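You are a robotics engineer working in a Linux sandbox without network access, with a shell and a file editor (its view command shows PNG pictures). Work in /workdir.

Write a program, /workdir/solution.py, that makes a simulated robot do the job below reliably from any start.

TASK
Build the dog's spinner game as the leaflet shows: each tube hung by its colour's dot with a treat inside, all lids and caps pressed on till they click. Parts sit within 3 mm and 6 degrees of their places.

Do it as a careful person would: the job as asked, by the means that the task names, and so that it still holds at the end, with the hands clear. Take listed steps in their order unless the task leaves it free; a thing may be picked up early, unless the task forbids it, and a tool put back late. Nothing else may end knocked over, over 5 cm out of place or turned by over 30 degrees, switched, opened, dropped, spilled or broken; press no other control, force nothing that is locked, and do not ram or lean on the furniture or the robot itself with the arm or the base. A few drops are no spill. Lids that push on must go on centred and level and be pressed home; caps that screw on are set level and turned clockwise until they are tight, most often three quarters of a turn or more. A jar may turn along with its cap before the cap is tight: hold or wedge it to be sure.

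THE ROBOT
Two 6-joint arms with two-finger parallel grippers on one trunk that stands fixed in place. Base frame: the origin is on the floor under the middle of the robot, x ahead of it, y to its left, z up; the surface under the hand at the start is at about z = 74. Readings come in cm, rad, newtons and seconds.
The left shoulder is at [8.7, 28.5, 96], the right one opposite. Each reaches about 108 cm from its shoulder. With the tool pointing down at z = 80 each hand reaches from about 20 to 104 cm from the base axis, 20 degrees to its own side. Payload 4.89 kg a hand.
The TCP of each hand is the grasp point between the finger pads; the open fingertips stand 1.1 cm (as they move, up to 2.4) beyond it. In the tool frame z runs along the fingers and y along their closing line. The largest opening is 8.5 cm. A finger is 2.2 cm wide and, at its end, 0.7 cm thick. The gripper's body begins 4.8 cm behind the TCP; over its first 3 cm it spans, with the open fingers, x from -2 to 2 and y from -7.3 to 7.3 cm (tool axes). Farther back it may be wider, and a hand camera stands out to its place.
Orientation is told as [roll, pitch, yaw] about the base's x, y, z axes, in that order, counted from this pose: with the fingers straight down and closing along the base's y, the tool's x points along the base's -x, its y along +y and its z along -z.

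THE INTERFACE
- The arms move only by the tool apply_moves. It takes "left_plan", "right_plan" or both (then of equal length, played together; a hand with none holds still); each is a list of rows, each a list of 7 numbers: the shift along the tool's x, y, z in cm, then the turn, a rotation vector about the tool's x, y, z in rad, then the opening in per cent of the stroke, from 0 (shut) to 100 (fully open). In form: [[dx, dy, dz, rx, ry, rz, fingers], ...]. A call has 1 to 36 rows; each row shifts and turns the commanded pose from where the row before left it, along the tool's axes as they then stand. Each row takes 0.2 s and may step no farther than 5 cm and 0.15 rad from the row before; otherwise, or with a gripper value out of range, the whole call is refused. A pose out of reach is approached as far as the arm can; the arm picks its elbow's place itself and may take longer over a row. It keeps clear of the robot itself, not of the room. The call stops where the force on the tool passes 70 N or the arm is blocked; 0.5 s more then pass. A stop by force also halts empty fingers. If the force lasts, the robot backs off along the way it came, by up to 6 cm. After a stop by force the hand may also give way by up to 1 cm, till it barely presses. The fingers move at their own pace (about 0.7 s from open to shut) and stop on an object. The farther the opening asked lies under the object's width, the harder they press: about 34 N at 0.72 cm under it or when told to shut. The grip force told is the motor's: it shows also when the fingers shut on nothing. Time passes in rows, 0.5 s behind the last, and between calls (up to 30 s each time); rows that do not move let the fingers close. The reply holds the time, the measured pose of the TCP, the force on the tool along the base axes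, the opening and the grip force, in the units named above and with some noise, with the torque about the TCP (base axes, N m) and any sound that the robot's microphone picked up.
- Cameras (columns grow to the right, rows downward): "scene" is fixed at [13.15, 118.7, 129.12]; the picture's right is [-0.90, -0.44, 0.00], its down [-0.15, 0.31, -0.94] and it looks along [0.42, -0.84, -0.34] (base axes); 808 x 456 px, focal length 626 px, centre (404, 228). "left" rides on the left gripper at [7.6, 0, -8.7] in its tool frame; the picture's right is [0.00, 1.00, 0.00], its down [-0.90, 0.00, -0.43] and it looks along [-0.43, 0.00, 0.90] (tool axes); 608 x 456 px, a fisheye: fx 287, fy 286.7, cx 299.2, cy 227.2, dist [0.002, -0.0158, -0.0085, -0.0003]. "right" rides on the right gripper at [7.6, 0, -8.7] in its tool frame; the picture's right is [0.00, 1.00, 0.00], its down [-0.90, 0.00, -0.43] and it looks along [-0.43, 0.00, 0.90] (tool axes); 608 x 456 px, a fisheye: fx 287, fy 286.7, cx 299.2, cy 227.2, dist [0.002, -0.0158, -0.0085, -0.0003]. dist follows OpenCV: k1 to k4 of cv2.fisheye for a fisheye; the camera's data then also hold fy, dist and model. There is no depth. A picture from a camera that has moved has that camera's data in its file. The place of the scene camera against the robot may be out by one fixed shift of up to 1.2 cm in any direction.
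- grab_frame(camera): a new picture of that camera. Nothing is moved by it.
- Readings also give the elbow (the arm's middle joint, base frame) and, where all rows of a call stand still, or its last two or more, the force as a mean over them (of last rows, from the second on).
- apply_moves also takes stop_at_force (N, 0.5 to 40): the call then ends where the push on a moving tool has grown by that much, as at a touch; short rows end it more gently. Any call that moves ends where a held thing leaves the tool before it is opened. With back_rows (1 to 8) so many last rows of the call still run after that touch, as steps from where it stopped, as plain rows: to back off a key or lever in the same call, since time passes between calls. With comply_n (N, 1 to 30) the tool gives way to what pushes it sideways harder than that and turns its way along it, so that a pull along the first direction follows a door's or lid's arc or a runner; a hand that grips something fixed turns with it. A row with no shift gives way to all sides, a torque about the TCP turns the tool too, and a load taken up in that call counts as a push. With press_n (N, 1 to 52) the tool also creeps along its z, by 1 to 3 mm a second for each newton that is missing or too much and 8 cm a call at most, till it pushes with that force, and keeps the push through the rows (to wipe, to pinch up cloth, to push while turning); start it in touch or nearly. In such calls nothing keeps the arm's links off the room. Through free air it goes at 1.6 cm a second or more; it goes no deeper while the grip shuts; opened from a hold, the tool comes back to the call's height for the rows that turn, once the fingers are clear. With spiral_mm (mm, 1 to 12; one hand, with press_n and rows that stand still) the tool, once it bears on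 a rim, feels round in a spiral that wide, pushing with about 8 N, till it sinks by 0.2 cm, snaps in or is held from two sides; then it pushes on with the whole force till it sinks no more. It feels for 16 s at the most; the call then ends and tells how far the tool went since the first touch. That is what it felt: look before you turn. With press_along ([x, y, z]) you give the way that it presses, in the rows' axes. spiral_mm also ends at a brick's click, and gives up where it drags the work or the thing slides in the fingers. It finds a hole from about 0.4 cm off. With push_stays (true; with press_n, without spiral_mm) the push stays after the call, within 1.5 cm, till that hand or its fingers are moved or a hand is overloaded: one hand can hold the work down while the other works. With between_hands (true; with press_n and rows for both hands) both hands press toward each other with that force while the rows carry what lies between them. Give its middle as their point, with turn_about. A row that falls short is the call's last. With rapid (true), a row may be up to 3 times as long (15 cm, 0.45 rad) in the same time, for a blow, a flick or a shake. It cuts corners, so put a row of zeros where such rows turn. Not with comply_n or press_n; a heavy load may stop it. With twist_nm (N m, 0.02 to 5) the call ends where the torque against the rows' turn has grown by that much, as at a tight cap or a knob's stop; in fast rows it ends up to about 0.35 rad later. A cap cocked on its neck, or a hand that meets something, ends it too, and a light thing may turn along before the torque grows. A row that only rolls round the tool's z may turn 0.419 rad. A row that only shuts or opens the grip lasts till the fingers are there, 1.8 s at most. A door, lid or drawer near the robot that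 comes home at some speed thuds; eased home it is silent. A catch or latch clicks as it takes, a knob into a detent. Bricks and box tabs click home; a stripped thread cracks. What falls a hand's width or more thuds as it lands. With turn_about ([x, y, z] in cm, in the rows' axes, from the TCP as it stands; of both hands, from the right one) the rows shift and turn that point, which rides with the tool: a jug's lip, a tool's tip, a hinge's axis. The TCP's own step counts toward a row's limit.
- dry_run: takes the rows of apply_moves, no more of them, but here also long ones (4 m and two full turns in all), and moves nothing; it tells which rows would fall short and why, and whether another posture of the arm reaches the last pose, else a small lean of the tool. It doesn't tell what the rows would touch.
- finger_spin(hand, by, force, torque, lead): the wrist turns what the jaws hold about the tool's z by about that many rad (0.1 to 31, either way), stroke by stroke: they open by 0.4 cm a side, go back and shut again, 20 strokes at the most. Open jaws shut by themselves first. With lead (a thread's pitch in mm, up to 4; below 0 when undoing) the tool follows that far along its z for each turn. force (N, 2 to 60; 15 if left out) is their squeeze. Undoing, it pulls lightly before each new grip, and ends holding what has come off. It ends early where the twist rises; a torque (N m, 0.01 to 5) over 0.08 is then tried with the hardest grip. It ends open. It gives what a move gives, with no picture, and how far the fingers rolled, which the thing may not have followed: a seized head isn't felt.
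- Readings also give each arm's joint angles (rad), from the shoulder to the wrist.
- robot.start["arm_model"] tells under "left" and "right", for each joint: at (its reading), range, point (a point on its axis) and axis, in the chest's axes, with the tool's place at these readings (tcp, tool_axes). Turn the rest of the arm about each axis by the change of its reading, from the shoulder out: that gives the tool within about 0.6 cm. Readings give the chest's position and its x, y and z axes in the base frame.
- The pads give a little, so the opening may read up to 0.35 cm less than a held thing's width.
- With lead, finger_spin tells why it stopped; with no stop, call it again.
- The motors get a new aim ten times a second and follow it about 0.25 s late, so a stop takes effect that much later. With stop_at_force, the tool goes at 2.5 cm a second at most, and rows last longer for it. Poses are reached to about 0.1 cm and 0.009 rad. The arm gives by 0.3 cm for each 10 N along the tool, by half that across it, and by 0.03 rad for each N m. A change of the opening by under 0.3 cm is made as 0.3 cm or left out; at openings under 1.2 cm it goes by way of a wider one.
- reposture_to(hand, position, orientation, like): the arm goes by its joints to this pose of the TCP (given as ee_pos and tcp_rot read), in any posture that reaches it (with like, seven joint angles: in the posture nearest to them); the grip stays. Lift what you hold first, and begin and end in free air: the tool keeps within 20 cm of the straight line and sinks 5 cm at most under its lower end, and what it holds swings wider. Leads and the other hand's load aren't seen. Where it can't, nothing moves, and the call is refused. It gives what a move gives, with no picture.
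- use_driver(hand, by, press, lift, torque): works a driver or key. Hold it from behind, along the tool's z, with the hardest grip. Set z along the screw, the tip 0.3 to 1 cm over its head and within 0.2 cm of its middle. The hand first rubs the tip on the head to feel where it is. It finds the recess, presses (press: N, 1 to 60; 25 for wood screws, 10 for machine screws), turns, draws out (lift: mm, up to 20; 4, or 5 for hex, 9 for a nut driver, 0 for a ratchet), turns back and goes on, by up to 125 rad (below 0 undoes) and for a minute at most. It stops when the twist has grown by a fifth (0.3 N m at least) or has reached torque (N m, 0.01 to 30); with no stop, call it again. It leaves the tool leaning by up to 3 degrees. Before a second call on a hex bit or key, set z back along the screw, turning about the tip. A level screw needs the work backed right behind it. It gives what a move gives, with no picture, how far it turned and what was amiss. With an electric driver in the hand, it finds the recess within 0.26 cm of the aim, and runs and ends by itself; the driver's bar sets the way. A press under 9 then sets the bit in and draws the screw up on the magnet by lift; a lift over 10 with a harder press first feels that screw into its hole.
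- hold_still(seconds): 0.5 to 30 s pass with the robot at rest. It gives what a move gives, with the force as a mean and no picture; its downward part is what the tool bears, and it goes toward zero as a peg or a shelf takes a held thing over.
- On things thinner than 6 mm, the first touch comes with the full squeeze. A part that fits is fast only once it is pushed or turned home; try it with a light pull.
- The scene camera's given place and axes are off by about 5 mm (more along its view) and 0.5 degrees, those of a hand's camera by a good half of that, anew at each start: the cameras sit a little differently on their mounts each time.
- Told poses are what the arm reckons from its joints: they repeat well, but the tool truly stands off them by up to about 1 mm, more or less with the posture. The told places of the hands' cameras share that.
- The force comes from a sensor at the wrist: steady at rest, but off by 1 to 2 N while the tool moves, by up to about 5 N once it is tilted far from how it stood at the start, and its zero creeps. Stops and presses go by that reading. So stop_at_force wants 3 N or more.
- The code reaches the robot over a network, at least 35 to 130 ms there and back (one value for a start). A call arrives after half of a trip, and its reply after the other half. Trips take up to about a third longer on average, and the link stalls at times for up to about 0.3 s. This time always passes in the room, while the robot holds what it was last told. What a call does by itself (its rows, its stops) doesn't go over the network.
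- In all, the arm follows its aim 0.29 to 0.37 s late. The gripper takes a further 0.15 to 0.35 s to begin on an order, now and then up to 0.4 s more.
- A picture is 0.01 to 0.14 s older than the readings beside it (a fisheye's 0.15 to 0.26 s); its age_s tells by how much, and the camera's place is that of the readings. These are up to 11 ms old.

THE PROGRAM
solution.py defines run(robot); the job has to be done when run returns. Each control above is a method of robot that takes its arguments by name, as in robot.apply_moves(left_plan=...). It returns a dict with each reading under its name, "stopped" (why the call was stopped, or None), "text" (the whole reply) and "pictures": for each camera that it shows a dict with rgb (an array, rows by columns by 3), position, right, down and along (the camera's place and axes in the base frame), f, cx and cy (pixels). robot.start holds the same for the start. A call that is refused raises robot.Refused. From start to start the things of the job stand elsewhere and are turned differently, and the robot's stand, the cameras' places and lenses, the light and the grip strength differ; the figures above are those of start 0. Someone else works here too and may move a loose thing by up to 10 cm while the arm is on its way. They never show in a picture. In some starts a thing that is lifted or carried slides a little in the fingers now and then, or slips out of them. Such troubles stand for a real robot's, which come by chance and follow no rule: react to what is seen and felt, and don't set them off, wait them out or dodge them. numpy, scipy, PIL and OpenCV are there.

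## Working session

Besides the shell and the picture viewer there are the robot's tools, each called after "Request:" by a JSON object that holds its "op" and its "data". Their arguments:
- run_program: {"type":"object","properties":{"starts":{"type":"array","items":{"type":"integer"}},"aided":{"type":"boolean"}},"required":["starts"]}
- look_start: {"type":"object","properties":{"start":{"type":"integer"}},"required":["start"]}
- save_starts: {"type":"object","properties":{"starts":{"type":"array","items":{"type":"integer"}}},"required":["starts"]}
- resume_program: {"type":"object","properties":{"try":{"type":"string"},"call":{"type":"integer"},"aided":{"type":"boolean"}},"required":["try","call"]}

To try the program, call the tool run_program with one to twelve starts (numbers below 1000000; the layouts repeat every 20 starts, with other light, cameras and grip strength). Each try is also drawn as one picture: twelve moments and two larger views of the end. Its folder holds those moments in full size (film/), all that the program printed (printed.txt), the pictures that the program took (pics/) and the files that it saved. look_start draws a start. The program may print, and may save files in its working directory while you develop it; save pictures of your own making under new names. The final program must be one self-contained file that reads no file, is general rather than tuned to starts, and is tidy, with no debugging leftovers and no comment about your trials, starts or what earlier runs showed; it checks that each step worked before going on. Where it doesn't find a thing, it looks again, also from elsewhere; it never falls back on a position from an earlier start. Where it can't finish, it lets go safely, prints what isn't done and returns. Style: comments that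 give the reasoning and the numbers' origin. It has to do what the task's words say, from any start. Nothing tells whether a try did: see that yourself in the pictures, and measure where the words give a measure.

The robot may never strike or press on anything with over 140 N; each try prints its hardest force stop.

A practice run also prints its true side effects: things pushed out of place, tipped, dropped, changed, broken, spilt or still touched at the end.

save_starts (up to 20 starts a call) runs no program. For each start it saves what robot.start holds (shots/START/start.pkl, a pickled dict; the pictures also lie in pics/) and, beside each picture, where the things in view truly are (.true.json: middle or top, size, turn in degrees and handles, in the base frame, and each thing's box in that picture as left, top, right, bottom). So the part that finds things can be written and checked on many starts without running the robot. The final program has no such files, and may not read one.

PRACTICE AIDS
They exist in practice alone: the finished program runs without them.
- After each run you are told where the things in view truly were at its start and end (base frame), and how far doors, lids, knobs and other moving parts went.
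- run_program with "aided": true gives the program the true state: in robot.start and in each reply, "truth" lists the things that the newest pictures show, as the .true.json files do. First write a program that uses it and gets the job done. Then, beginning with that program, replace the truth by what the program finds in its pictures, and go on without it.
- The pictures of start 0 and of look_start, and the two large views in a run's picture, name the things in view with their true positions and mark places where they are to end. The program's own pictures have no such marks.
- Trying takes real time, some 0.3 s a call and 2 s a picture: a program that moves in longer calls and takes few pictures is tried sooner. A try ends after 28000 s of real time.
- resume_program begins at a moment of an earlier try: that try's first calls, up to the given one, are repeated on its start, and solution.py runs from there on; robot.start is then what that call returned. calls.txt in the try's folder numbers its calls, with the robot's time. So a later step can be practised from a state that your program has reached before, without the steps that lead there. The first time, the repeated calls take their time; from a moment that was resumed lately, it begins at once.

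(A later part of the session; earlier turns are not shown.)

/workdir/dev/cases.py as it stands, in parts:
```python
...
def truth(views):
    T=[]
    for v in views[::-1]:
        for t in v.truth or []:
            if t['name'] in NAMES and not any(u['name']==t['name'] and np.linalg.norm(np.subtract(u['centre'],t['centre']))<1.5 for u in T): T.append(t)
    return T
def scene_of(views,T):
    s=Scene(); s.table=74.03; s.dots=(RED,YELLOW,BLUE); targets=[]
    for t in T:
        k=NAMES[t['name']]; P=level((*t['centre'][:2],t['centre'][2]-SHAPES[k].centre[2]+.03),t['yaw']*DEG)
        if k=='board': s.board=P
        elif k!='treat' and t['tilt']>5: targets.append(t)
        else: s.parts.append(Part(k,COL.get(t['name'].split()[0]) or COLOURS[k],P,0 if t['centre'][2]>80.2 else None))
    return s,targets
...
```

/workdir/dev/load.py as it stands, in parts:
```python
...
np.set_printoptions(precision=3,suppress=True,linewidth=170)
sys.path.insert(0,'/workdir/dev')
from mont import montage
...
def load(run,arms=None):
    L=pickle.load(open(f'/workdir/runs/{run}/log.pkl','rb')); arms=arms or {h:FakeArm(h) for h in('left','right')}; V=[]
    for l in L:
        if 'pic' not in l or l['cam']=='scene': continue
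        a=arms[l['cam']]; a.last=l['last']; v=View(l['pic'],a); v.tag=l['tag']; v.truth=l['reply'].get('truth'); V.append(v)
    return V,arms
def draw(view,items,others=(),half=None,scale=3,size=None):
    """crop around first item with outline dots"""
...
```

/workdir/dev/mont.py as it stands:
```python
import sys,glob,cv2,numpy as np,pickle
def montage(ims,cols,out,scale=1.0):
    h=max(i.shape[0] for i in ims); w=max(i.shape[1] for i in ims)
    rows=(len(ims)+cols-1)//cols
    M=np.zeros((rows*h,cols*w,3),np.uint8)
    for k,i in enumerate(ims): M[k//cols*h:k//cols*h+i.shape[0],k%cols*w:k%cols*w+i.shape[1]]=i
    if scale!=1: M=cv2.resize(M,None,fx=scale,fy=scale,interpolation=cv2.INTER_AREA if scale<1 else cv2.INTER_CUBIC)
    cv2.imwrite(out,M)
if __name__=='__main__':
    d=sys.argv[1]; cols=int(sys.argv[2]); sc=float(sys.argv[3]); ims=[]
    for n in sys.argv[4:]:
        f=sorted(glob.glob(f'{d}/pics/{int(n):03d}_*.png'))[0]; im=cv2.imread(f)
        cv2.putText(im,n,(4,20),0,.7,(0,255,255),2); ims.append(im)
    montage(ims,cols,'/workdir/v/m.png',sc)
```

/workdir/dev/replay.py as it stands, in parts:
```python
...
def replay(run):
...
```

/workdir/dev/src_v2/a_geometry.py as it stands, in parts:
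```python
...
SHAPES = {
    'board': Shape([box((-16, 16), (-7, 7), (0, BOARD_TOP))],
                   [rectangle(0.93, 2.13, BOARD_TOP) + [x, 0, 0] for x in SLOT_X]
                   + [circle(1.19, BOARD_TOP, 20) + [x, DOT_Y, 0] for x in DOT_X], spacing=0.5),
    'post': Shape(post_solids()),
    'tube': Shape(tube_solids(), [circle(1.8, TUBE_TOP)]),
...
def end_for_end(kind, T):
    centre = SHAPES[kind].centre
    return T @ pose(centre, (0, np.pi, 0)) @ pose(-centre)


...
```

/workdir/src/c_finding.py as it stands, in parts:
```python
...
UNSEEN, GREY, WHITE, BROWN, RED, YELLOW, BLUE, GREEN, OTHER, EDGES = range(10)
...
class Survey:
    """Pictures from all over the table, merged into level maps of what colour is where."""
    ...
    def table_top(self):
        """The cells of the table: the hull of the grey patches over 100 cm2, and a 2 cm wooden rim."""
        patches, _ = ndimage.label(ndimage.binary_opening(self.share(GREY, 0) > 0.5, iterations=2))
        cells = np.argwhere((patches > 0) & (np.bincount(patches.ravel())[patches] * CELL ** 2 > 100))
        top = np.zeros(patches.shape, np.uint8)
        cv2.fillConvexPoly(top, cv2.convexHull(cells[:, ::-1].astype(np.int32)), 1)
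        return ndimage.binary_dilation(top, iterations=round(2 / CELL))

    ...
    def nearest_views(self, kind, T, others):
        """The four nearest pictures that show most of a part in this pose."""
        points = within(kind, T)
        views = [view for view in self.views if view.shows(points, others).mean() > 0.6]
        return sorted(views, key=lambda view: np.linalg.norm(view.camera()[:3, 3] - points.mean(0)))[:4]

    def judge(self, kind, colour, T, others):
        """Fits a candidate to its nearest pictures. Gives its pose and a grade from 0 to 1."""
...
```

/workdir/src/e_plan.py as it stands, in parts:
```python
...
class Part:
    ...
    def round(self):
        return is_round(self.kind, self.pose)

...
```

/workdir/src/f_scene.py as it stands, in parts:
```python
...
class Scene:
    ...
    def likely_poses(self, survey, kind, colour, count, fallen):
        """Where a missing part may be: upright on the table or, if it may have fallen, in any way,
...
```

```bash
cd /workdir && for s in 56 57 58 59; do echo "== $s"; grep -E 'PICK|DROPPED|SETBACK|SET DOWN|CRASH|END|INSTALL' runs/035_start$s/trace.txt | cut -c1-150 | sed 's/the commanded pose.*//; s/did not arrive: stopped in//; s/np.float64//g' | awk '!/no tube is seen/' | cut -c1-120; done | head -170
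```

```text
== 56
[45] PICK post right [ 69.9  -51.18  74.1 ] up 1.0 yaw/lean [17.  0.] w 1.8 3.8 cost 0.0
[56] DROPPED post share 0.06 [ 69.95 -47.18  96.23] thud [('ked post', [73.7, -56.0, 74.9], 90)]
[56] SETBACK test drop
[89] PICK post right [ 72.74 -50.53  74.88] up -0.0 yaw/lean [101.  35.] w 4.2 6.2 cost 6.1
[95] SET DOWN [ 51.6 -50.   74.1] 1.0
[96] SETBACK the right arm  row 4 (right hand): the held thing left the tool; 
[130] PICK post right [ 72.56 -50.43  74.83] up 0.0 yaw/lean [104.   0.] w 4.2 6.2 cost 1.7
[136] SET DOWN [ 69.65 -46.13  75.  ] 0.0
[142] PICK post right [ 69.74 -46.15  75.  ] up -0.0 yaw/lean [43. 35.] w 4.2 6.2 cost 6.0
[149] SET DOWN [ 51.6 -50.   74.1] 1.0
[155] PICK post right [ 75.7  -45.09  74.1 ] up 1.0 yaw/lean [59.  0.] w 1.8 3.8 cost 0.1
[162] INSTALL post 0
[169] PICK post right [ 56.75 -41.2   74.1 ] up 1.0 yaw/lean [63.  0.] w 1.8 3.8 cost 0.1
[181] DROPPED post share 0.31 [ 61.38 -29.35  97.33] thud [('ked post', [53.5, -38.8, 74.9], 90)]
[181] SETBACK test drop
[214] PICK post right [ 57.09 -34.47  74.81] up -0.0 yaw/lean [-129.   -0.] w 4.2 6.2 cost 1.7
[220] SET DOWN [ 67.24 -40.09  75.  ] -0.0
[226] PICK post right [ 67.21 -40.06  75.  ] up -0.0 yaw/lean [-39.  -0.] w 4.2 6.2 cost 1.6
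[233] SET DOWN [ 56.78 -51.22  75.  ] 0.0
[239] PICK post right [ 56.75 -51.19  75.  ] up -0.0 yaw/lean [-159.   35.] w 4.2 6.2 cost 6.2
[247] SET DOWN [ 62.  -50.   74.1] 1.0
[253] PICK post right [ 51.58 -49.99  74.1 ] up 1.0 yaw/lean [74.  0.] w 1.8 3.8 cost 0.1
[260] INSTALL post 1
[267] PICK post right [ 62.01 -49.98  74.1 ] up 1.0 yaw/lean [81.  0.] w 1.8 3.8 cost 0.1
[279] DROPPED post share 0.65 [ 67.69 -25.97  97.31] thud [('ked post', [60.2, -30.5, 74.9], 90), ('red tube', [59.7, -4
[279] SETBACK test drop
[324] PICK tube right [ 61.59 -37.75  75.94] up 0.01 yaw/lean [67. 35.] w 4.2 6.2 cost 4.6
[331] SET DOWN [ 61.6 -41.6  74.1] 1.0
[337] PICK post right [ 65.8  -29.4   74.83] up 0.01 yaw/lean [12. -0.] w 4.2 6.2 cost 1.8
[344] SET DOWN [ 85.88 -48.87  75.  ] 0.0
[350] PICK post right [ 85.9  -48.88  75.  ] up -0.0 yaw/lean [12. 35.] w 4.2 6.2 cost 6.0
[357] SET DOWN [ 52.8 -50.   74.1] 1.0
[363] PICK post right [ 52.69 -50.05  74.1 ] up 1.0 yaw/lean [-78.   0.] w 1.8 3.8 cost 0.1
[370] INSTALL post 2
[378] PICK post right [ 85.37 -32.88  74.1 ] up 1.0 yaw/lean [-86.   0.] w 1.8 3.8 cost 1.1
[390] DROPPED post share 0.85 [ 72.9  -22.2   97.16] thud [('ked post', [82.6, -15.0, 74.9], 90)]
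[390] SETBACK test drop
[429] PICK post right [ 82.93 -20.64  74.94] up -0.03 yaw/lean [-88.   0.] w 4.2 6.2 cost 2.7
[435] SET DOWN [ 72.34 -47.01  75.  ] -0.0
[442] PICK post right [ 72.37 -47.02  75.  ] up 0.0 yaw/lean [32. 35.] w 4.2 6.2 cost 6.3
[450] SET DOWN [ 52.4 -49.6  74.1] 1.0
[456] PICK post right [ 52.26 -49.6   74.1 ] up 1.0 yaw/lean [-88.   0.] w 1.8 3.8 cost 0.2
[463] INSTALL post 3
[471] PICK tube right [ 74.51 -31.78  74.1 ] up 1.0 yaw/lean [-59.   0.] w 4.1 6.1 cost 0.1
[483] DROPPED tube share 0.83 [ 71.53 -12.49  95.46]  []
[483] SETBACK test drop
[544] PICK tube right [ 61.69 -41.75  74.1 ] up 1.0 yaw/lean [58.  0.] w 4.1 6.1 cost 0.1
[551] INSTALL tube 0
[561] PICK tube right [ 50.63 -29.4   74.1 ] up 1.0 yaw/lean [15.  0.] w 4.1 6.1 cost 0.0
[572] DROPPED tube share 0.14 [ 53.95 -27.2   96.81] thud [('lue tube', [19.0, -64.2, 2.1], 90)]
[572] SETBACK test drop
[630] PICK tube right [ 73.22 -29.41  74.1 ] up 1.0 yaw/lean [-54.   0.] w 4.1 6.1 cost 0.1
[637] INSTALL tube 1
[908] END cpu 549
== 57
[45] PICK post right [ 80.85 -32.17  74.02] up 1.0 yaw/lean [-42.   0.] w 1.8 3.8 cost 0.1
[56] DROPPED post share 0.34 [ 78.49 -17.54  96.18] thud [('ked post', [86.8, -32.3, 74.9], 90)]
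[56] SETBACK test drop
[89] PICK post right [ 83.4  -27.85  74.86] up -0.01 yaw/lean [-52.   0.] w 4.2 6.2 cost 1.6
[95] SET DOWN [49.65 14.83 74.92] -0.0
[101] PICK post left [49.68 14.87 74.92] up 0.0 yaw/lean [ 8. -0.] w 4.2 6.2 cost 1.5
[109] SET DOWN [52.77 30.98 74.92] -0.0
[115] PICK post left [52.73 31.08 74.92] up 0.0 yaw/lean [-142.   35.] w 4.2 6.2 cost 6.2
[122] SET DOWN [57.2  34.8  74.02] 1.0
[128] PICK post left [57.23 34.85 74.02] up 1.0 yaw/lean [-83.   0.] w 1.8 3.8 cost 0.1
[135] INSTALL post 0
[142] PICK post right [ 63.01 -24.66  74.02] up 1.0 yaw/lean [-62.   0.] w 1.8 3.8 cost 0.1
[155] DROPPED post share 0.93 [72.68  1.17 97.22] thud [('ked post', [54.5, -4.0, 75.3], 94)]
[155] SETBACK test drop
[188] PICK post right [60.03 -3.42 75.72] up -0.07 yaw/lean [ 7. 40.] w 4.2 6.2 cost 6.5
[194] SET DOWN [56.8  -0.4  74.02] 1.0
[200] PICK post right [56.89 -0.36 74.02] up 1.0 yaw/lean [67.  0.] w 1.8 3.8 cost 0.1
[207] INSTALL post 1
[214] PICK post right [ 68.22 -42.75  74.02] up 1.0 yaw/lean [80.  0.] w 1.8 3.8 cost 0.4
[226] DROPPED post share 0.78 [ 72.35 -12.59  97.18] thud [('ked post', [88.6, -8.2, 74.9], 90)]
[226] SETBACK test drop
[259] PICK post right [83.11 -9.28 74.87] up -0.01 yaw/lean [11. 10.] w 4.2 5.1 cost 6.7
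[265] SET DOWN [ 50.11 -48.7   74.92] -0.0
[271] PICK post right [ 50.12 -48.76  74.92] up -0.0 yaw/lean [-169.   35.] w 4.2 6.2 cost 7.3
[278] SET DOWN [ 57.2  -43.6   74.02] 1.0
[284] PICK post right [ 57.19 -43.64  74.02] up 1.0 yaw/lean [-79.   0.] w 1.8 3.8 cost 0.1
[291] INSTALL post 2
[292] SETBACK the right arm  row 5 (right hand): the held thing left the tool; 
[325] PICK post right [ 56.07 -39.6   76.12] up -0.0 yaw/lean [-64.  35.] w 1.8 3.8 cost 4.6
[331] SET DOWN [ 57.2  -39.6   74.02] 1.0
[337] PICK post right [ 57.15 -39.62  74.02] up 1.0 yaw/lean [-4.  0.] w 1.8 3.8 cost 0.0
[344] INSTALL post 2
[351] PICK post right [ 72.93 -37.67  74.02] up 1.0 yaw/lean [-85.   0.] w 1.8 3.8 cost 0.1
[363] DROPPED post share 0.7 [ 73.25 -19.37  97.27] thud [('ked post', [84.1, -24.8, 76.1], 90)]
[363] SETBACK test drop
[396] PICK post right [ 79.35 -21.88  76.12] up -0.01 yaw/lean [-31.  -0.] w 1.8 3.8 cost 1.1
[402] SET DOWN [ 60.4  -35.09  76.12] -0.0
[403] SETBACK the right arm  row 5 (right hand): the held thing left the tool; 
[436] PICK post right [ 77.62 -25.01  74.9 ] up -0.01 yaw/lean [-27.   0.] w 4.2 6.2 cost 1.6
[442] SET DOWN [ 51.61 -40.33  74.92] -0.0
[448] PICK post right [ 51.6  -40.32  74.92] up 0.0 yaw/lean [  3. -45.] w 4.2 6.2 cost 8.6
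[455] SET DOWN [ 57.2  -40.4   74.02] 1.0
[461] PICK post right [ 57.16 -40.28  74.02] up 1.0 yaw/lean [-86.   0.] w 1.8 3.8 cost 0.2
[468] INSTALL post 3
[475] PICK tube right [ 87.76 -17.13  74.02] up 1.0 yaw/lean [-49.   0.] w 4.1 6.1 cost 0.3
[487] DROPPED tube share 0.1 [ 85.95 -14.91  95.41] thud [('low tube', [79.2, -9.3, 78.6], 89)]
[487] SETBACK test drop
[520] PICK tube right [ 83.17 -11.52  78.52] up 0.02 yaw/lean [-30.   0.] w 4.2 6.2 cost 0.1
[526] SET DOWN [ 72.6  -35.62  76.12] -0.0
[532] PICK tube right [ 72.62 -35.63  76.11] up 0.0 yaw/lean [-0. 35.] w 4.2 6.2 cost 4.5
[539] SET DOWN [ 62.8  -36.    74.02] 1.0
[545] PICK tube right [ 57.5  -19.    74.02] up 1.0 yaw/lean [75.  0.] w 4.1 6.1 cost 0.1
[553] INSTALL tube 2
[554] SETBACK the right arm  row 5 (right hand): the held thing left the tool; 
[606] PICK tube right [ 70.22 -23.18  74.02] up 1.0 yaw/lean [74.  0.] w 4.1 6.1 cost 0.1
[613] INSTALL tube 0
[623] PICK tube right [ 62.66 -36.06  74.02] up 1.0 yaw/lean [-64.   0.] w 4.1 6.1 cost 0.1
[634] DROPPED tube share 0.11 [ 63.77 -32.25  96.65] thud [('low tube', [70.8, -30.9, 76.1], 90), ('lue tube', [61.0, -3
[634] SETBACK test drop
[926] END cpu 713
== 58
[45] PICK post left [68.37  1.38 74.07] up 1.0 yaw/lean [10.  0.] w 1.8 3.8 cost 0.0
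[57] DROPPED post share 0.76 [58.97 15.12 96.37] thud [('ked post', [42.9, 11.7, 75.3], 90)]
[57] SETBACK test drop
[90] PICK post left [48.31 13.31 75.31] up -0.0 yaw/lean [17. 35.] w 4.2 6.2 cost 7.0
[97] SET DOWN [42.4  30.4  74.07] 1.0
[103] PICK post left [42.39 30.4  74.07] up 1.0 yaw/lean [76.  0.] w 1.8 3.8 cost 0.1
[110] INSTALL post 0
[118] PICK post right [ 45.74 -25.71  74.07] up 1.0 yaw/lean [-76.   0.] w 1.8 3.8 cost 0.1
[131] DROPPED post share 0.42 [50.07 -9.63 97.24] thud, thud [('ked post', [39.4, -3.6, 76.1], 90)]
[131] SETBACK test drop
[229] PICK post right [44.17 -6.69 76.17] up -0.0 yaw/lean [-33.  -0.] w 1.8 3.8 cost 0.1
[236] SET DOWN [ 73.99 -40.31  76.17] 0.0
[242] PICK post right [ 74.09 -40.42  76.17] up -0.0 yaw/lean [-3. 35.] w 1.8 3.8 cost 4.5
[250] SET DOWN [ 46.4  -39.2   74.07] 1.0
[256] PICK post right [ 46.3  -39.26  74.07] up 1.0 yaw/lean [-3.  0.] w 1.8 3.8 cost 0.0
[263] INSTALL post 1
[271] PICK post right [ 64.4  -30.32  74.07] up 1.0 yaw/lean [-12.   0.] w 1.8 3.8 cost 1.0
[283] DROPPED post share 0.78 [57.89 -3.38 97.25] thud []
[283] SETBACK test drop
[367] PICK post right [57.91 -3.14 76.67] up 1.0 yaw/lean [-1.  0.] w 1.8 3.8 cost 0.0
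[374] SET DOWN [ 50.8  -22.8   74.07] 1.0
[380] PICK post right [ 50.96 -22.83  74.07] up 1.0 yaw/lean [-1.  0.] w 1.8 3.8 cost 0.0
[387] INSTALL post 2
[394] PICK post right [ 62.15 -23.8   74.07] up 1.0 yaw/lean [-16.   0.] w 1.8 3.8 cost 1.0
[406] DROPPED post share 0.57 [ 59.03 -12.67  97.36] thud []
[406] SETBACK test drop
[496] PICK post right [ 59.   -12.69  85.27] up -1.0 yaw/lean [170.  35.] w 1.8 3.8 cost 5.1
[503] SET DOWN [ 47.52 -28.14  76.17] 0.0
[509] PICK post right [ 47.5  -28.22  76.17] up 0.0 yaw/lean [-10.  -0.] w 1.8 3.8 cost 0.0
[516] SET DOWN [ 63.12 -28.93  76.17] 0.0
[522] PICK post right [ 63.17 -28.92  76.17] up -0.0 yaw/lean [-9. 35.] w 1.8 3.8 cost 4.5
[529] SET DOWN [ 52.8  -24.8   74.07] 1.0
[535] PICK post right [ 52.75 -24.67  74.07] up 1.0 yaw/lean [-10.   0.] w 1.8 3.8 cost 0.0
[542] INSTALL post 3
[550] PICK tube right [ 71.94 -11.56  74.07] up 1.0 yaw/lean [66.  0.] w 4.1 6.1 cost 0.1
[558] SETBACK the right arm  row 5 (right hand): the held thing left the tool; 
[644] PICK tube right [ 71.85 -11.54  74.1 ] up 1.0 yaw/lean [-84.   0.] w 4.1 6.1 cost 0.1
[651] INSTALL tube 1
[661] PICK tube right [ 41.72 -14.69  74.07] up 1.0 yaw/lean [-58.   0.] w 4.1 6.1 cost 0.1
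[673] DROPPED tube share 0.97 [55.51 -0.28 96.78]  [('ked post', [56.3, -3.8, 80.6], 176), ('lue tube', [55.2, 0.7, 84.8
[673] SETBACK test drop
[751] PICK tube right [ 62.71 -17.44  74.07] up 1.0 yaw/lean [-2.  0.] w 4.1 6.1 cost 0.0
[758] INSTALL tube 0
[1228] END cpu 598
== 59
[45] PICK post right [ 46.3  -23.02  74.05] up 1.0 yaw/lean [-42.   0.] w 1.8 3.8 cost 0.1
[52] SETBACK the right arm  row 4 (right hand): the held thing left the tool; 
[78] PICK post right [ 68.83 -44.37  74.05] up 1.0 yaw/lean [-89.   0.] w 1.8 3.8 cost 0.2
[85] INSTALL post 0
[93] PICK post right [ 45.94 -22.76  74.01] up 1.0 yaw/lean [138.   0.] w 1.8 3.8 cost 0.2
[105] DROPPED post share 0.06 [ 47.68 -21.95  97.14] thud [('ked post', [50.6, -34.7, 74.9], 90)]
[105] SETBACK test drop
[144] PICK post right [ 77.8  -29.8   74.05] up 1.0 yaw/lean [-38. -10.] w 1.8 3.8 cost 2.5
```

```bash
cd /workdir && f(){ sed 's/the commanded pose.*//; s/did not arrive: stopped in//; s/np.float64//g'; }; grep -E 'PICK|DROPPED|SETBACK|SET DOWN|CRASH|END|INSTALL' runs/035_start59/trace.txt | f | awk '!/no tube is seen/' | cut -c1-135 | tail -n +8; echo; sed -n '/^\[634\] SETBACK/,/^\[7[0-9][0-9]\] SETBACK/p' runs/035_start57/trace.txt | f | cut -c1-230 | head -14; echo;  sed -n '/^\[406\] SETBACK/,/^\[503\] SET/p' runs/035_start58/trace.txt | f | grep -v 'search treat' | cut -c1-200 | head -30
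```

```text
[144] PICK post right [ 77.8  -29.8   74.05] up 1.0 yaw/lean [-38. -10.] w 1.8 3.8 cost 2.5
[150] INSTALL post 1
[157] PICK post right [ 78.48 -24.21  74.05] up 1.0 yaw/lean [9. 0.] w 1.8 3.8 cost 0.0
[169] DROPPED post share 0.09 [ 76.69 -21.85  97.19] thud [('ked post', [86.7, -23.3, 76.4], 90), ('ked post', [50.6, -34.7, 74.9], 90)
[169] SETBACK test drop
[208] PICK post right [ 81.13 -23.35  76.37] up -0.0 yaw/lean [ 0. 10.] w 1.8 3.8 cost 4.2
[214] SET DOWN [41.96 15.58 76.15] -0.0
[220] PICK post left [41.95 15.61 76.15] up 0.0 yaw/lean [-150.   35.] w 1.8 3.8 cost 4.7
[228] SET DOWN [46.8  18.4  74.05] 1.0
[234] PICK post left [46.66 18.42 74.05] up 1.0 yaw/lean [-0.  0.] w 1.8 3.8 cost 0.0
[241] INSTALL post 2
[248] PICK tube right [ 57.   -36.12  74.05] up 1.0 yaw/lean [41.  0.] w 4.1 6.1 cost 0.1
[256] SET DOWN [ 68.   -47.2   74.05] 1.0
[262] PICK post right [ 53.63 -29.95  74.95] up -0.0 yaw/lean [58. -0.] w 4.2 6.2 cost 1.6
[269] SET DOWN [51.74 21.04 74.95] 0.0
[275] PICK post left [51.7  21.01 74.95] up -0.0 yaw/lean [28. 35.] w 4.2 6.2 cost 6.0
[283] SET DOWN [46.8  18.4  74.05] 1.0
[289] PICK post left [46.83 18.45 74.05] up 1.0 yaw/lean [88.  0.] w 1.8 3.8 cost 0.2
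[301] DROPPED post share 0.18 [50.45 15.06 97.31] thud, thud [('ked post', [49.5, 0.2, 75.1], 88)]
[301] SETBACK test drop
[340] PICK post left [50.18  5.64 74.88] up 0.04 yaw/lean [83. -0.] w 4.2 6.2 cost 2.0
[346] SET DOWN [52.36 17.75 74.95] 0.0
[347] SETBACK the left arm  row 5 (left hand): the held thing left the tool; 
[387] PICK post right [51.65  6.37 74.88] up -0.0 yaw/lean [68. 35.] w 4.2 6.2 cost 7.1
[393] SET DOWN [ 56.4  -35.2   74.05] 1.0
[399] PICK post right [ 56.36 -35.2   74.05] up 1.0 yaw/lean [-82.   0.] w 1.8 3.8 cost 0.1
[406] INSTALL post 3
[413] PICK tube right [ 67.88 -47.27  74.05] up 1.0 yaw/lean [42.  0.] w 4.1 6.1 cost 0.1
[421] SETBACK the right arm  row 5 (right hand): the held thing left the tool; 
[454] PICK tube right [ 63.93 -45.05  75.86] up 0.02 yaw/lean [-54.  35.] w 4.2 6.2 cost 4.5
[460] SET DOWN [ 58.   -37.6   74.05] 1.0
[466] PICK tube right [ 57.92 -37.64  74.05] up 1.0 yaw/lean [55.  0.] w 4.1 6.1 cost 0.1
[473] INSTALL tube 0
[501] SETBACK the tube does not go in
[531] PICK tube right [ 57.97 -37.88  74.02] up 1.0 yaw/lean [86.  0.] w 4.1 6.1 cost 0.2
[539] INSTALL tube 0
[563] PICK tube right [ 68.99 -35.63  74.05] up 1.0 yaw/lean [-37.   0.] w 4.1 6.1 cost 0.1
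[574] DROPPED tube share 0.28 [ 67.78 -27.77  96.72] thud [('low tube', [61.4, -32.0, 76.1], 90)]
[574] SETBACK test drop
[607] PICK tube right [ 64.95 -29.05  76.15] up -0.0 yaw/lean [40. 35.] w 4.2 6.2 cost 4.5
[613] SET DOWN [ 55.2  -38.4   74.05] 1.0
[619] PICK tube right [ 55.1  -38.49  74.05] up 1.0 yaw/lean [-35.   0.] w 4.1 6.1 cost 0.1
[626] INSTALL tube 1
[650] PICK tube right [ 43.68 -34.2   74.05] up 1.0 yaw/lean [0. 0.] w 4.1 6.1 cost 0.0
[661] DROPPED tube share 0.57 [ 55.67 -16.27  96.81] thud [('lue tube', [29.0, 2.1, 2.1], 90)]
[661] SETBACK test drop
[929] END cpu 454

[634] SETBACK test drop
[635]    move r z 96.64 miss [0.02 0.02 0.01] F [0.2  0.01 0.19] op 5.13 0.0  
[660]    search tube [([70.8, -30.9, 76.1], 0.0, 0.52)]
[660]    search tube [([78.8, -54.3, 76.1], 0.0, 0.1)]
[660] CLOSE VIEWS [ 70.81 -30.92  76.12]
[667]    search tube [([70.8, -30.9, 76.1], 0.0, 0.42), ([61.5, -61.3, 79.1], -0.9, 0.01)]
[667]    search tube [([78.6, -51.4, 76.7], 0.3, 0.1)]
[692]    search tube [([70.8, -30.9, 76.1], 0.0, 0.42)]
[692]    search tube [([77.4, -50.5, 78.2], 0.5, 0.08)]
[692] SURVEY table 74.02 wall 94.4 [array([-0.35, -0.36, -0.1 , -0.  ,  0.  ,  0.  ]), array([ 0.14,  0.19,  0.41, -0.  , -0.  , -0.  ])] missing [('tube', 5, 1), ('tube', 6, 1)] [('cap', [78, 26], 1), ('cap', [58, 23], 1), ('cap'
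[692] SETBACK no tube is seen where it can be taken
[718]    search tube [([70.8, -30.9, 76.1], 0.0, 0.54)]
[718]    search tube [([78.7, -52.3, 79.1], -0.9, 0.08)]
[718] CLOSE VIEWS [ 70.82 -30.92  76.12]

[406] SETBACK test drop
[407]    move r z 97.32 miss [-0.   -0.    0.04] F [ 0.72 -0.26 -0.22] op 2.88 0.1  
[432]    search post [([59.0, -12.7, 79.7], 1.0, 0.78), ([64.5, 53.2, 76.3], -0.0, 0.57), ([55.2, 16.8, 77.9], -0.1, 0.56), ([56.0, 5.2, 82.3], 1.0, 0.3)]
[432] CLOSE VIEWS [ 58.96 -12.67  79.67]
[439] CLOSE VIEWS [ 52.   -70.97  75.16]
[445] CLOSE VIEWS [ 70.41 -55.57  75.16]
[451] CLOSE VIEWS [ 49.83 -71.09  75.16]
[457]    search post [([59.0, -12.7, 79.7], -1.0, 0.72), ([64.5, 53.2, 76.3], -0.0, 0.57), ([55.2, 16.8, 77.9], -0.1, 0.56), ([56.2, 6.2, 82.3], -1.0, 0.3)]
[457] CLOSE VIEWS [54.89  3.85 77.76]
[464] CLOSE VIEWS [55.47 -3.91 77.76]
[471] CLOSE VIEWS [54.43 21.67 77.76]
[478] CLOSE VIEWS [54.68 19.18 77.76]
[484] CLOSE VIEWS [54.92 13.7  77.76]
[490] CLOSE VIEWS [62.5  52.21 75.16]
[496] SURVEY table 74.07 wall 79.2 [array([ 0.44,  0.13, -0.06,  0.  ,  0.  , -0.01]), array([-0.04,  0.33, -0.04,  0.  ,  0.  ,  0.  ])] missing [('treat', 3, 1)] [('tube', [63, -17], 1), ('tube', [7
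[496] PICK post right [ 59.   -12.69  85.27] up -1.0 yaw/lean [170.  35.] w 1.8 3.8 cost 5.1
[499]    measure post 0.73 at [ 58.95 -12.72  79.67] tilt 180.0 | err [ 0.05 -0.12  0.07] tt 0 yaw 0.8
[499]    gone? tube None False 0.7
[500]    move r z 84.73 miss [ 0.01  0.03 -0.03] F [-0.31 -0.6   0.23] op 3.76 0.0  
[501]    measure post 0.72 at [ 58.79 -12.69  79.67] tilt 180.0 | err [-0.11 -0.09  0.07] tt 0 yaw 0.5
[502]    move r z 84.74 miss [ 0.01  0.03 -0.04] F [-0.41 -0.68  0.43] op 1.8 39.0  
[503]    load [2.32 0.01 4.44] [34.1  0. ] sup [0.58 0.73] at [ 58.83 -12.75  79.73] tilt 178.3 | err [-0.07 -0.05  0.13] tt 1 yaw -0.4
[503] SET DOWN [ 47.52 -28.14  76.17] 0.0
```

```bash
cd /workdir && f(){ sed 's/the commanded pose.*//; s/did not arrive: stopped in//; s/np.float64//g'; }; sed -n '/^\[454\] PICK/,/^\[563\] PICK/p' runs/035_start59/trace.txt | f | grep -v -E ' board |gone' | cut -c1-165 | head -60; python3 dev/replay.py 035_start57 3 0.7 662 664 666
```

```text
[454] PICK tube right [ 63.93 -45.05  75.86] up 0.02 yaw/lean [-54.  35.] w 4.2 6.2 cost 4.5
[456]    measure tube 0.65 at [ 61.26 -41.42  75.95] tilt 88.9 | err [ 0.06 -0.12 -0.15] tt 90 yaw -0.6
[457]    move r z 77.33 miss [ 0.02 -0.08  0.07] F [-0.01 -0.31  0.41] op 6.19 0.0  
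[458]    measure tube 0.58 at [ 61.3  -41.5   75.98] tilt 88.9 | err [ 0.1  -0.2  -0.12] tt 90 yaw -0.3
[459]    move r z 77.33 miss [ 0.02 -0.08  0.07] F [-0.16 -0.19  0.41] op 4.2 31.5  
[460]    load [-3.14  0.02  3.81] [46.38 -0.21] sup [0.45 0.56] at [ 61.27 -41.52  75.98] tilt 88.9 | err [ 0.07 -0.22 -0.12] tt 90 yaw -1.3
[460] SET DOWN [ 58.   -37.6   74.05] 1.0
[463]    load [-3.13  0.03  3.68] [47.04 -0.45] sup [0.55 0.8 ] at [ 58.05 -37.63  92.25] tilt 1.2 | err [ 0.05 -0.03 -0.15] tt 1 yaw -0.6
[465]    move r z 83.12 miss [ 0.37 -0.05 -0.16] F [3.46 3.62 6.34] op 4.2 31.4  TOUCH
[466]    move r z 83.13 miss [ 0.   -0.   -0.01] F [ 3.19  3.45 -1.  ] op 5.28 0.1  
[466] PICK tube right [ 57.92 -37.64  74.05] up 1.0 yaw/lean [55.  0.] w 4.1 6.1 cost 0.1
[469]    measure tube 0.75 at [ 57.89 -37.64  78.65] tilt 0.0 | err [-0.01 -0.04  0.05] tt 0 yaw -0.1
[470]    move r z 81.77 miss [-0.   -0.01  0.03] F [0.44 0.13 0.44] op 6.09 0.0  
[471]    measure tube 0.67 at [ 57.93 -37.56  78.62] tilt 0.0 | err [0.03 0.04 0.02] tt 0 yaw -0.3
[472]    move r z 81.78 miss [-0.   -0.01  0.02] F [0.41 0.2  0.54] op 4.03 31.5  
[473]    load [-0.13  0.02  3.16] [ 0.11 -0.  ] sup [0.63 0.63] at [ 57.97 -37.58  78.6 ] tilt 0.0 | err [0.07 0.02 0.  ] tt 0 yaw -0.3
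[473] INSTALL tube 0
[476]    load [-0.13  0.02  3.16] [ 0.11 -0.  ] sup [0.58 0.67] at [ 65.51 -18.11  92.11] tilt 0.3 | err [0.01 0.09 0.01] tt 0 yaw -0.3
[477]    move r z 89.66 miss [ 0.02 -0.02  0.04] F [0.17 0.21 0.16] op 4.03 32.0  
[478]    load [-0.13  0.02  3.16] [ 0.11 -0.  ] sup [0.62 0.63] at [ 65.45 -18.15  86.49] tilt 0.3 | err [ 0.05  0.05 -0.01] tt 0 yaw -0.3
[479]    move r z 88.28 miss [ 0.04 -0.04 -2.61] F [-0.2  0.2  1. ] op 4.03 31.8  TOUCH
[480]    SPIRAL [ 65.56 -18.8   88.21]  ['[0.07, -0.58, -0.07]'] 
[483]    load [-0.14  0.02  3.28] [-3.35  0.  ] sup [0.28 0.66] at [ 65.51 -18.06  91.98] tilt 3.6 | err [ 0.01  0.14 -0.12] tt 3 yaw 0.1
[484]    move r z 89.81 miss [-0.07 -0.05 -0.01] F [ 0.22 -0.08  0.22] op 4.03 31.4  
[485]    load [-0.14  0.03  3.28] [-3.35  0.  ] sup [0.61 0.59] at [ 65.52 -18.05  86.49] tilt 0.1 | err [ 0.02  0.15 -0.11] tt 0 yaw 0.0
[486]    move r z 88.21 miss [-0.19 -0.06 -2.43] F [ 0.2  0.2 -0.3] op 4.03 32.2  TOUCH
[487]    SPIRAL [ 65.01 -18.64  88.13]  ['[-0.42, -0.32, 0.0]'] 
[490]    load [-0.02  0.03  3.23] [-7.52 -0.01] sup [0.33 0.65] at [ 65.39 -18.17  92.16] tilt 3.8 | err [-0.01  0.13 -0.14] tt 3 yaw -0.1
[491]    move r z 89.72 miss [ 0.01 -0.    0.01] F [-0.22 -0.34  0.14] op 4.03 31.2  
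[492]    load [-0.02  0.02  3.23] [-7.52 -0.01] sup [0.63 0.68] at [ 65.47 -17.98  86.5 ] tilt 0.4 | err [-0.03  0.12 -0.1 ] tt 1 yaw 0.0
[493]    move r z 88.24 miss [-0.41  0.   -2.5 ] F [0.2 0.  1.3] op 4.03 31.1  TOUCH
[494]    SPIRAL [ 65.01 -18.77  88.19]  ['[-0.38, -0.31, -0.03]'] 
[497]    load [-0.03 -0.    3.27] [-9.42 -0.07] sup [0.46 0.72] at [ 65.52 -18.07  92.07] tilt 1.8 | err [ 0.12  0.13 -0.13] tt 1 yaw -0.3
[498]    move r z 89.75 miss [-0.04 -0.04  0.  ] F [-0.13 -0.36  0.21] op 4.03 31.3  
[499]    load [-0.03 -0.    3.27] [-9.42 -0.07] sup [0.67 0.66] at [ 65.5  -18.25  86.5 ] tilt 0.4 | err [-0.    0.15 -0.2 ] tt 1 yaw -0.2
[500]    move r z 88.23 miss [-0.46  0.   -2.46] F [ 0.3 -0.4  1.6] op 4.03 31.4  TOUCH
[501]    SPIRAL [ 64.98 -18.13  88.17]  ['[-0.35, 0.4, -0.02]'] 
[501] SETBACK the tube does not go in
[504]    move r z 81.68 miss [-0.13 -0.15 -0.42] F [-1.62 -1.12  7.95] op 4.03 31.6  TOUCH
[505]    move r z 81.68 miss [ 0.01  0.01 -0.  ] F [-0.14 -0.33  0.92] op 5.14 0.1  
[531] SURVEY table 74.05 wall 84.4 [array([-0.03, -0.13,  0.07,  0.  ,  0.  ,  0.  ]), array([-0.1 , -0.03,  0.26,  0.  , -0.  , -0.  ])] missing [] [('tube', [69, -
[531] PICK tube right [ 57.97 -37.88  74.02] up 1.0 yaw/lean [86.  0.] w 4.1 6.1 cost 0.2
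[534]    measure tube 0.79 at [ 57.99 -37.86  78.62] tilt 0.0 | err [-0.01 -0.06  0.02] tt 0 yaw -0.1
[535]    move r z 81.81 miss [ 0.07 -0.02 -0.03] F [0.55 0.19 1.15] op 6.12 0.0  
[536]    measure tube 0.65 at [ 57.97 -37.78  78.62] tilt 0.0 | err [-0.03  0.02  0.02] tt 0 yaw 0.5
[537]    move r z 81.81 miss [ 0.14 -0.05 -0.04] F [0.39 0.21 1.08] op 6.12 0.0  
[538]    move r z 81.81 miss [ 0.12 -0.01 -0.04] F [0.38 0.02 0.94] op 4.03 31.6  
[539]    load [-0.13  0.    3.19] [ 0. -0.] sup [0.58 0.51] at [ 57.97 -37.78  78.66] tilt 0.0 | err [-0.03  0.02  0.06] tt 0 yaw 0.5
[539] INSTALL tube 0
[542]    load [-0.22  0.01  3.31] [-0.24  0.  ] sup [0.57 0.74] at [ 65.49 -18.31  92.03] tilt 0.2 | err [ 0.09 -0.11 -0.07] tt 0 yaw 0.3
[543]    move r z 89.87 miss [ 0.02  0.02 -0.04] F [0.67 0.31 0.34] op 4.03 31.9  
[544]    load [-0.22  0.01  3.31] [-0.24  0.  ] sup [0.69 0.69] at [ 65.46 -17.98  86.55] tilt 0.2 | err [ 0.06 -0.08 -0.05] tt 0 yaw -0.2
[545]    move r z 88.33 miss [ 0.04  0.01 -2.51] F [0.3 0.1 1.1] op 4.03 31.7  TOUCH
[546]    SPIRAL [ 65.24 -18.24  88.21]  ['[-0.15, -0.49, -0.07]'] 
[549]    load [-0.19  0.02  3.32] [-2.18  0.  ] sup [0.54 0.77] at [ 65.4  -17.97  92.05] tilt 2.1 | err [ 0.1  -0.07 -0.15] tt 2 yaw -0.4
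[550]    move r z 89.82 miss [ 0.02  0.03 -0.01] F [0.63 0.65 0.52] op 4.03 31.4  
[551]    load [-0.19  0.02  3.32] [-2.18  0.  ] sup [0.69 0.69] at [ 65.45 -17.97  86.51] tilt 0.1 | err [ 0.05 -0.07 -0.09] tt 0 yaw -0.2
[552]    move r z 88.37 miss [-0.05  0.02 -2.55] F [0.6 0.1 2.1] op 4.03 32.0  TOUCH
[553]    SPIRAL [ 64.82 -17.77  88.32]  ['[-0.54, -0.02, 0.01]'] 
[556]    load [-0.16  0.04  3.31] [-3.62  0.  ] sup [0.57 0.75] at [ 65.46 -18.06  92.13] tilt 1.2 | err [ 0.06 -0.16 -0.07] tt 1 yaw 0.2
```

View /workdir/v/m.png

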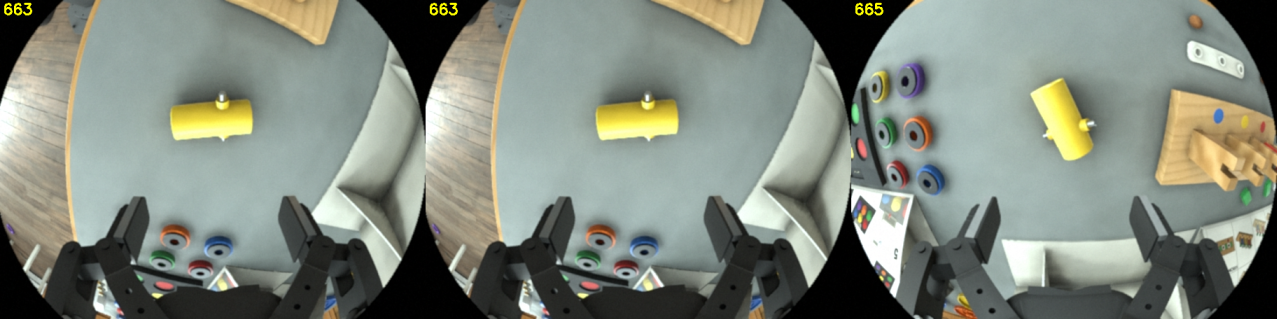

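```bash
cd /workdir && cat > dev/att.py <<'E'
"""Attempts per install: spirals (s = failed, S = last) by kind."""
import sys,glob,re,collections
for pre in sys.argv[1:]:
  for f in sorted(glob.glob(f'/workdir/runs/{pre}*/trace.txt')):
    t=open(f).read(); out=[]
    for m in re.finditer(r'INSTALL (\w+) (\d)(.*?)(?=PICK|SETBACK|END|CONFIRM)',t,re.S):
        n=len(re.findall(r'   load',m[3]))//2; sp=m[3].count('SPIRAL')
        if n: out.append(m[1][:2]+m[2]+':'+str(n)+('s'*sp))
    print(f[14:25],' '.join(o for o in out if not o.endswith(':1')), '| of',len(out))
E
python3 dev/att.py 031 032 033 035; sed -n '/^\[556\]/,/^\[563\] PICK/p' runs/035_start59/trace.txt | cut -c1-150;  sed -n '/^\[626\] INST/,/^\[650\] PICK/p' runs/035_start59/trace.txt | grep -E 'move|SPIRAL' | cut -c1-150; cat > /tmp/j.py <<'E'
import sys; sys.path.insert(0,'/workdir/dev')
from cases import *
V,_,_=replay('035_start57'); views=[v for n,v in V.items() if 634<n<=667]; s,t=scene_of(views,truth(views)); print(t)
sv=Survey(views,s.table); s.top=sv.table_top(); s.wall=94.4
_f=fit
def fit2(*a,**k):
    r=_f(*a,**k); print('  fit',a[3],round(r[1],2),r[0][:3,2].round(2),r[0][:3,0].round(2)); return r
import load; load.fit=fit2
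P=s.likely_poses(sv,'tube',YELLOW,3,True)[0]; ims=[]
for T in (P,end_for_end('tube',P)):
    T,g=sv.judge('tube',YELLOW,T,[]); print(g); vs=sv.nearest_views('tube',T,[]); ims+=[draw(v,[(SHAPES['tube'],T)],size=300) for v in vs]
montage(ims,4,'/workdir/v/m.png',1)
E
python3 /tmp/j.py
```

```text
031_start22 po0:1s po1:1s po3:1s li1:4 | of 13
031_start25 tu1:2s | of 10
031_start27 po0:1s po1:1s tu2:3ss ca0:2ss ca1:1s ca2:1s | of 16
032_start40 po1:1s tu0:2s ca3:1s | of 17
032_start41 po0:1s po1:1s po2:1s tu0:2ss ca0:1s ca1:1s ca2:1s | of 17
032_start42 po2:2ss tu1:2s ca3:1s | of 17
032_start43 po0:1s | of 17
032_start44  | of 3
032_start45 po1:1s po2:1s tu1:1s | of 17
032_start46 po0:1s po1:1s po3:1s ca0:1s | of 17
032_start47 po0:1s | of 3
033_start48 po0:1s po2:1s po1:2ss | of 3
033_start49 po0:2ss po1:1s | of 2
033_start50 po0:1s po1:1s po2:1s po3:1s | of 4
033_start51 po0:1s | of 3
033_start52 po0:4sss po3:1s po1:1s | of 3
033_start53 po2:1s | of 4
035_start56 po2:1s po3:1s | of 6
035_start57  | of 5
035_start58 po0:1s po1:1s po3:1s tu0:2s | of 6
035_start59 po0:1s tu0:4ssss tu0:3ss tu1:3ss | of 7
[556]    load [-0.16  0.04  3.31] [-3.62  0.  ] sup [0.57 0.75] at [ 65.46 -18.06  92.13] tilt 1.2 | err [ 0.06 -0.16 -0.07] tt 1 yaw 0.2
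[556]    board 1.0 at [ 65.19 -10.26  75.31] tilt 0.0 | err [-0.01 -0.06  0.01] tt 0 yaw -0.1
[557]    move r z 89.81 miss [-0.03  0.01  0.  ] F [0.61 0.26 0.53] op 4.03 31.4  
[558]    load [-0.16  0.03  3.31] [-3.62  0.  ] sup [0.63 0.71] at [ 65.52 -17.92  86.51] tilt 0.3 | err [ 0.12 -0.12 -0.09] tt 1 yaw -0.3
[558]    board 1.0 at [ 65.21 -10.26  75.31] tilt 0.0 | err [ 0.01 -0.06  0.01] tt 0 yaw -0.1
[559]    move r z 86.19 miss [-0.06  0.06 -0.38] F [-0.49 -0.08  6.33] op 4.03 31.5  TOUCH
[560]    move r z 86.19 miss [-0.  0.  0.] F [0.31 0.09 0.99] op 5.14 0.0  
[560] CONFIRM tube 0
[563]    board 1.0 at [ 65.18 -10.28  75.28] tilt 0.0 | err [-0.02 -0.08 -0.02] tt 0 yaw -0.1
[563]    gone? tube 0 False 0.74
[563] PICK tube right [ 68.99 -35.63  74.05] up 1.0 yaw/lean [-37.   0.] w 4.1 6.1 cost 0.1
[630]    move r z 89.84 miss [-0.    0.04  0.02] F [0.31 0.35 0.37] op 4.03 31.7  
[632]    move r z 88.29 miss [-0.03  0.02 -2.45] F [0.5 0.1 0.1] op 4.03 31.7  TOUCH
[633]    SPIRAL [ 65.48 -10.54  88.13]  ['[0.33, -0.44, -0.09]'] 
[637]    move r z 89.78 miss [ 0.01 -0.01  0.02] F [0.19 0.51 0.34] op 4.03 31.5  
[639]    move r z 88.25 miss [-0.17  0.06 -2.46] F [-0.1  0.5  0.6] op 4.03 31.9  TOUCH
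[640]    SPIRAL [ 65.18 -10.47  88.13]  ['[0.03, -0.53, -0.08]'] 
[644]    move r z 89.75 miss [-0.02  0.02  0.02] F [0.37 0.48 0.63] op 4.03 31.5  
[646]    move r z 86.19 miss [-0.04  0.03 -0.42] F [0.  0.2 2.2] op 4.03 31.8  TOUCH
[647]    move r z 86.19 miss [0. 0. 0.] F [0.06 0.2  1.25] op 5.14 0.0  
[{'name': 'yellow tube', 'centre': [70.8, -30.9, 76.1], 'size': [7.6, 4.2, 9.2], 'yaw': -65.0, 'tilt': 90, 'foot_top_z': [72.5, 79.7]}, {'name': 'blue tube', 'centre': [61.0, -34.2, 2.1], 'size': [7.6, 4.2, 9.2], 'yaw': 9.0, 'tilt': 90, 'foot_top_z': [-1.5, 5.8]}]
  fit (0.6, 0.6, 0, 0, 0, np.float64(0.1291033046837421)) 0.63 [0.91 0.42 0.  ] [-0.42  0.91  0.  ]
  fit (0.3, 0.3, 0, 0, 0, 0.05) 0.79 [0.9  0.43 0.  ] [-0.37  0.78  0.5 ]
  fit [0.6 0.6 0.8 0.2 0.2 0.1] 0.8 [0.91 0.42 0.01] [-0.37  0.79  0.48]
  fit [0.3  0.3  0.4  0.1  0.1  0.05] 0.8 [0.91 0.42 0.01] [-0.37  0.79  0.48]
0.4257641939118107
  fit (0.6, 0.6, 0, 0, 0, np.float64(0.1291033046837421)) 0.57 [-0.91 -0.42 -0.  ] [ 0.42 -0.91 -0.  ]
  fit (0.3, 0.3, 0, 0, 0, 0.05) 0.68 [-0.91 -0.42 -0.  ] [ 0.14 -0.31 -0.94]
  fit [0.6 0.6 0.8 0.2 0.2 0.1] 0.69 [-0.91 -0.42 -0.03] [ 0.15 -0.26 -0.95]
  fit [0.3  0.3  0.4  0.1  0.1  0.05] 0.67 [-0.91 -0.42 -0.03] [ 0.16 -0.29 -0.94]
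0.40615356008341147
```

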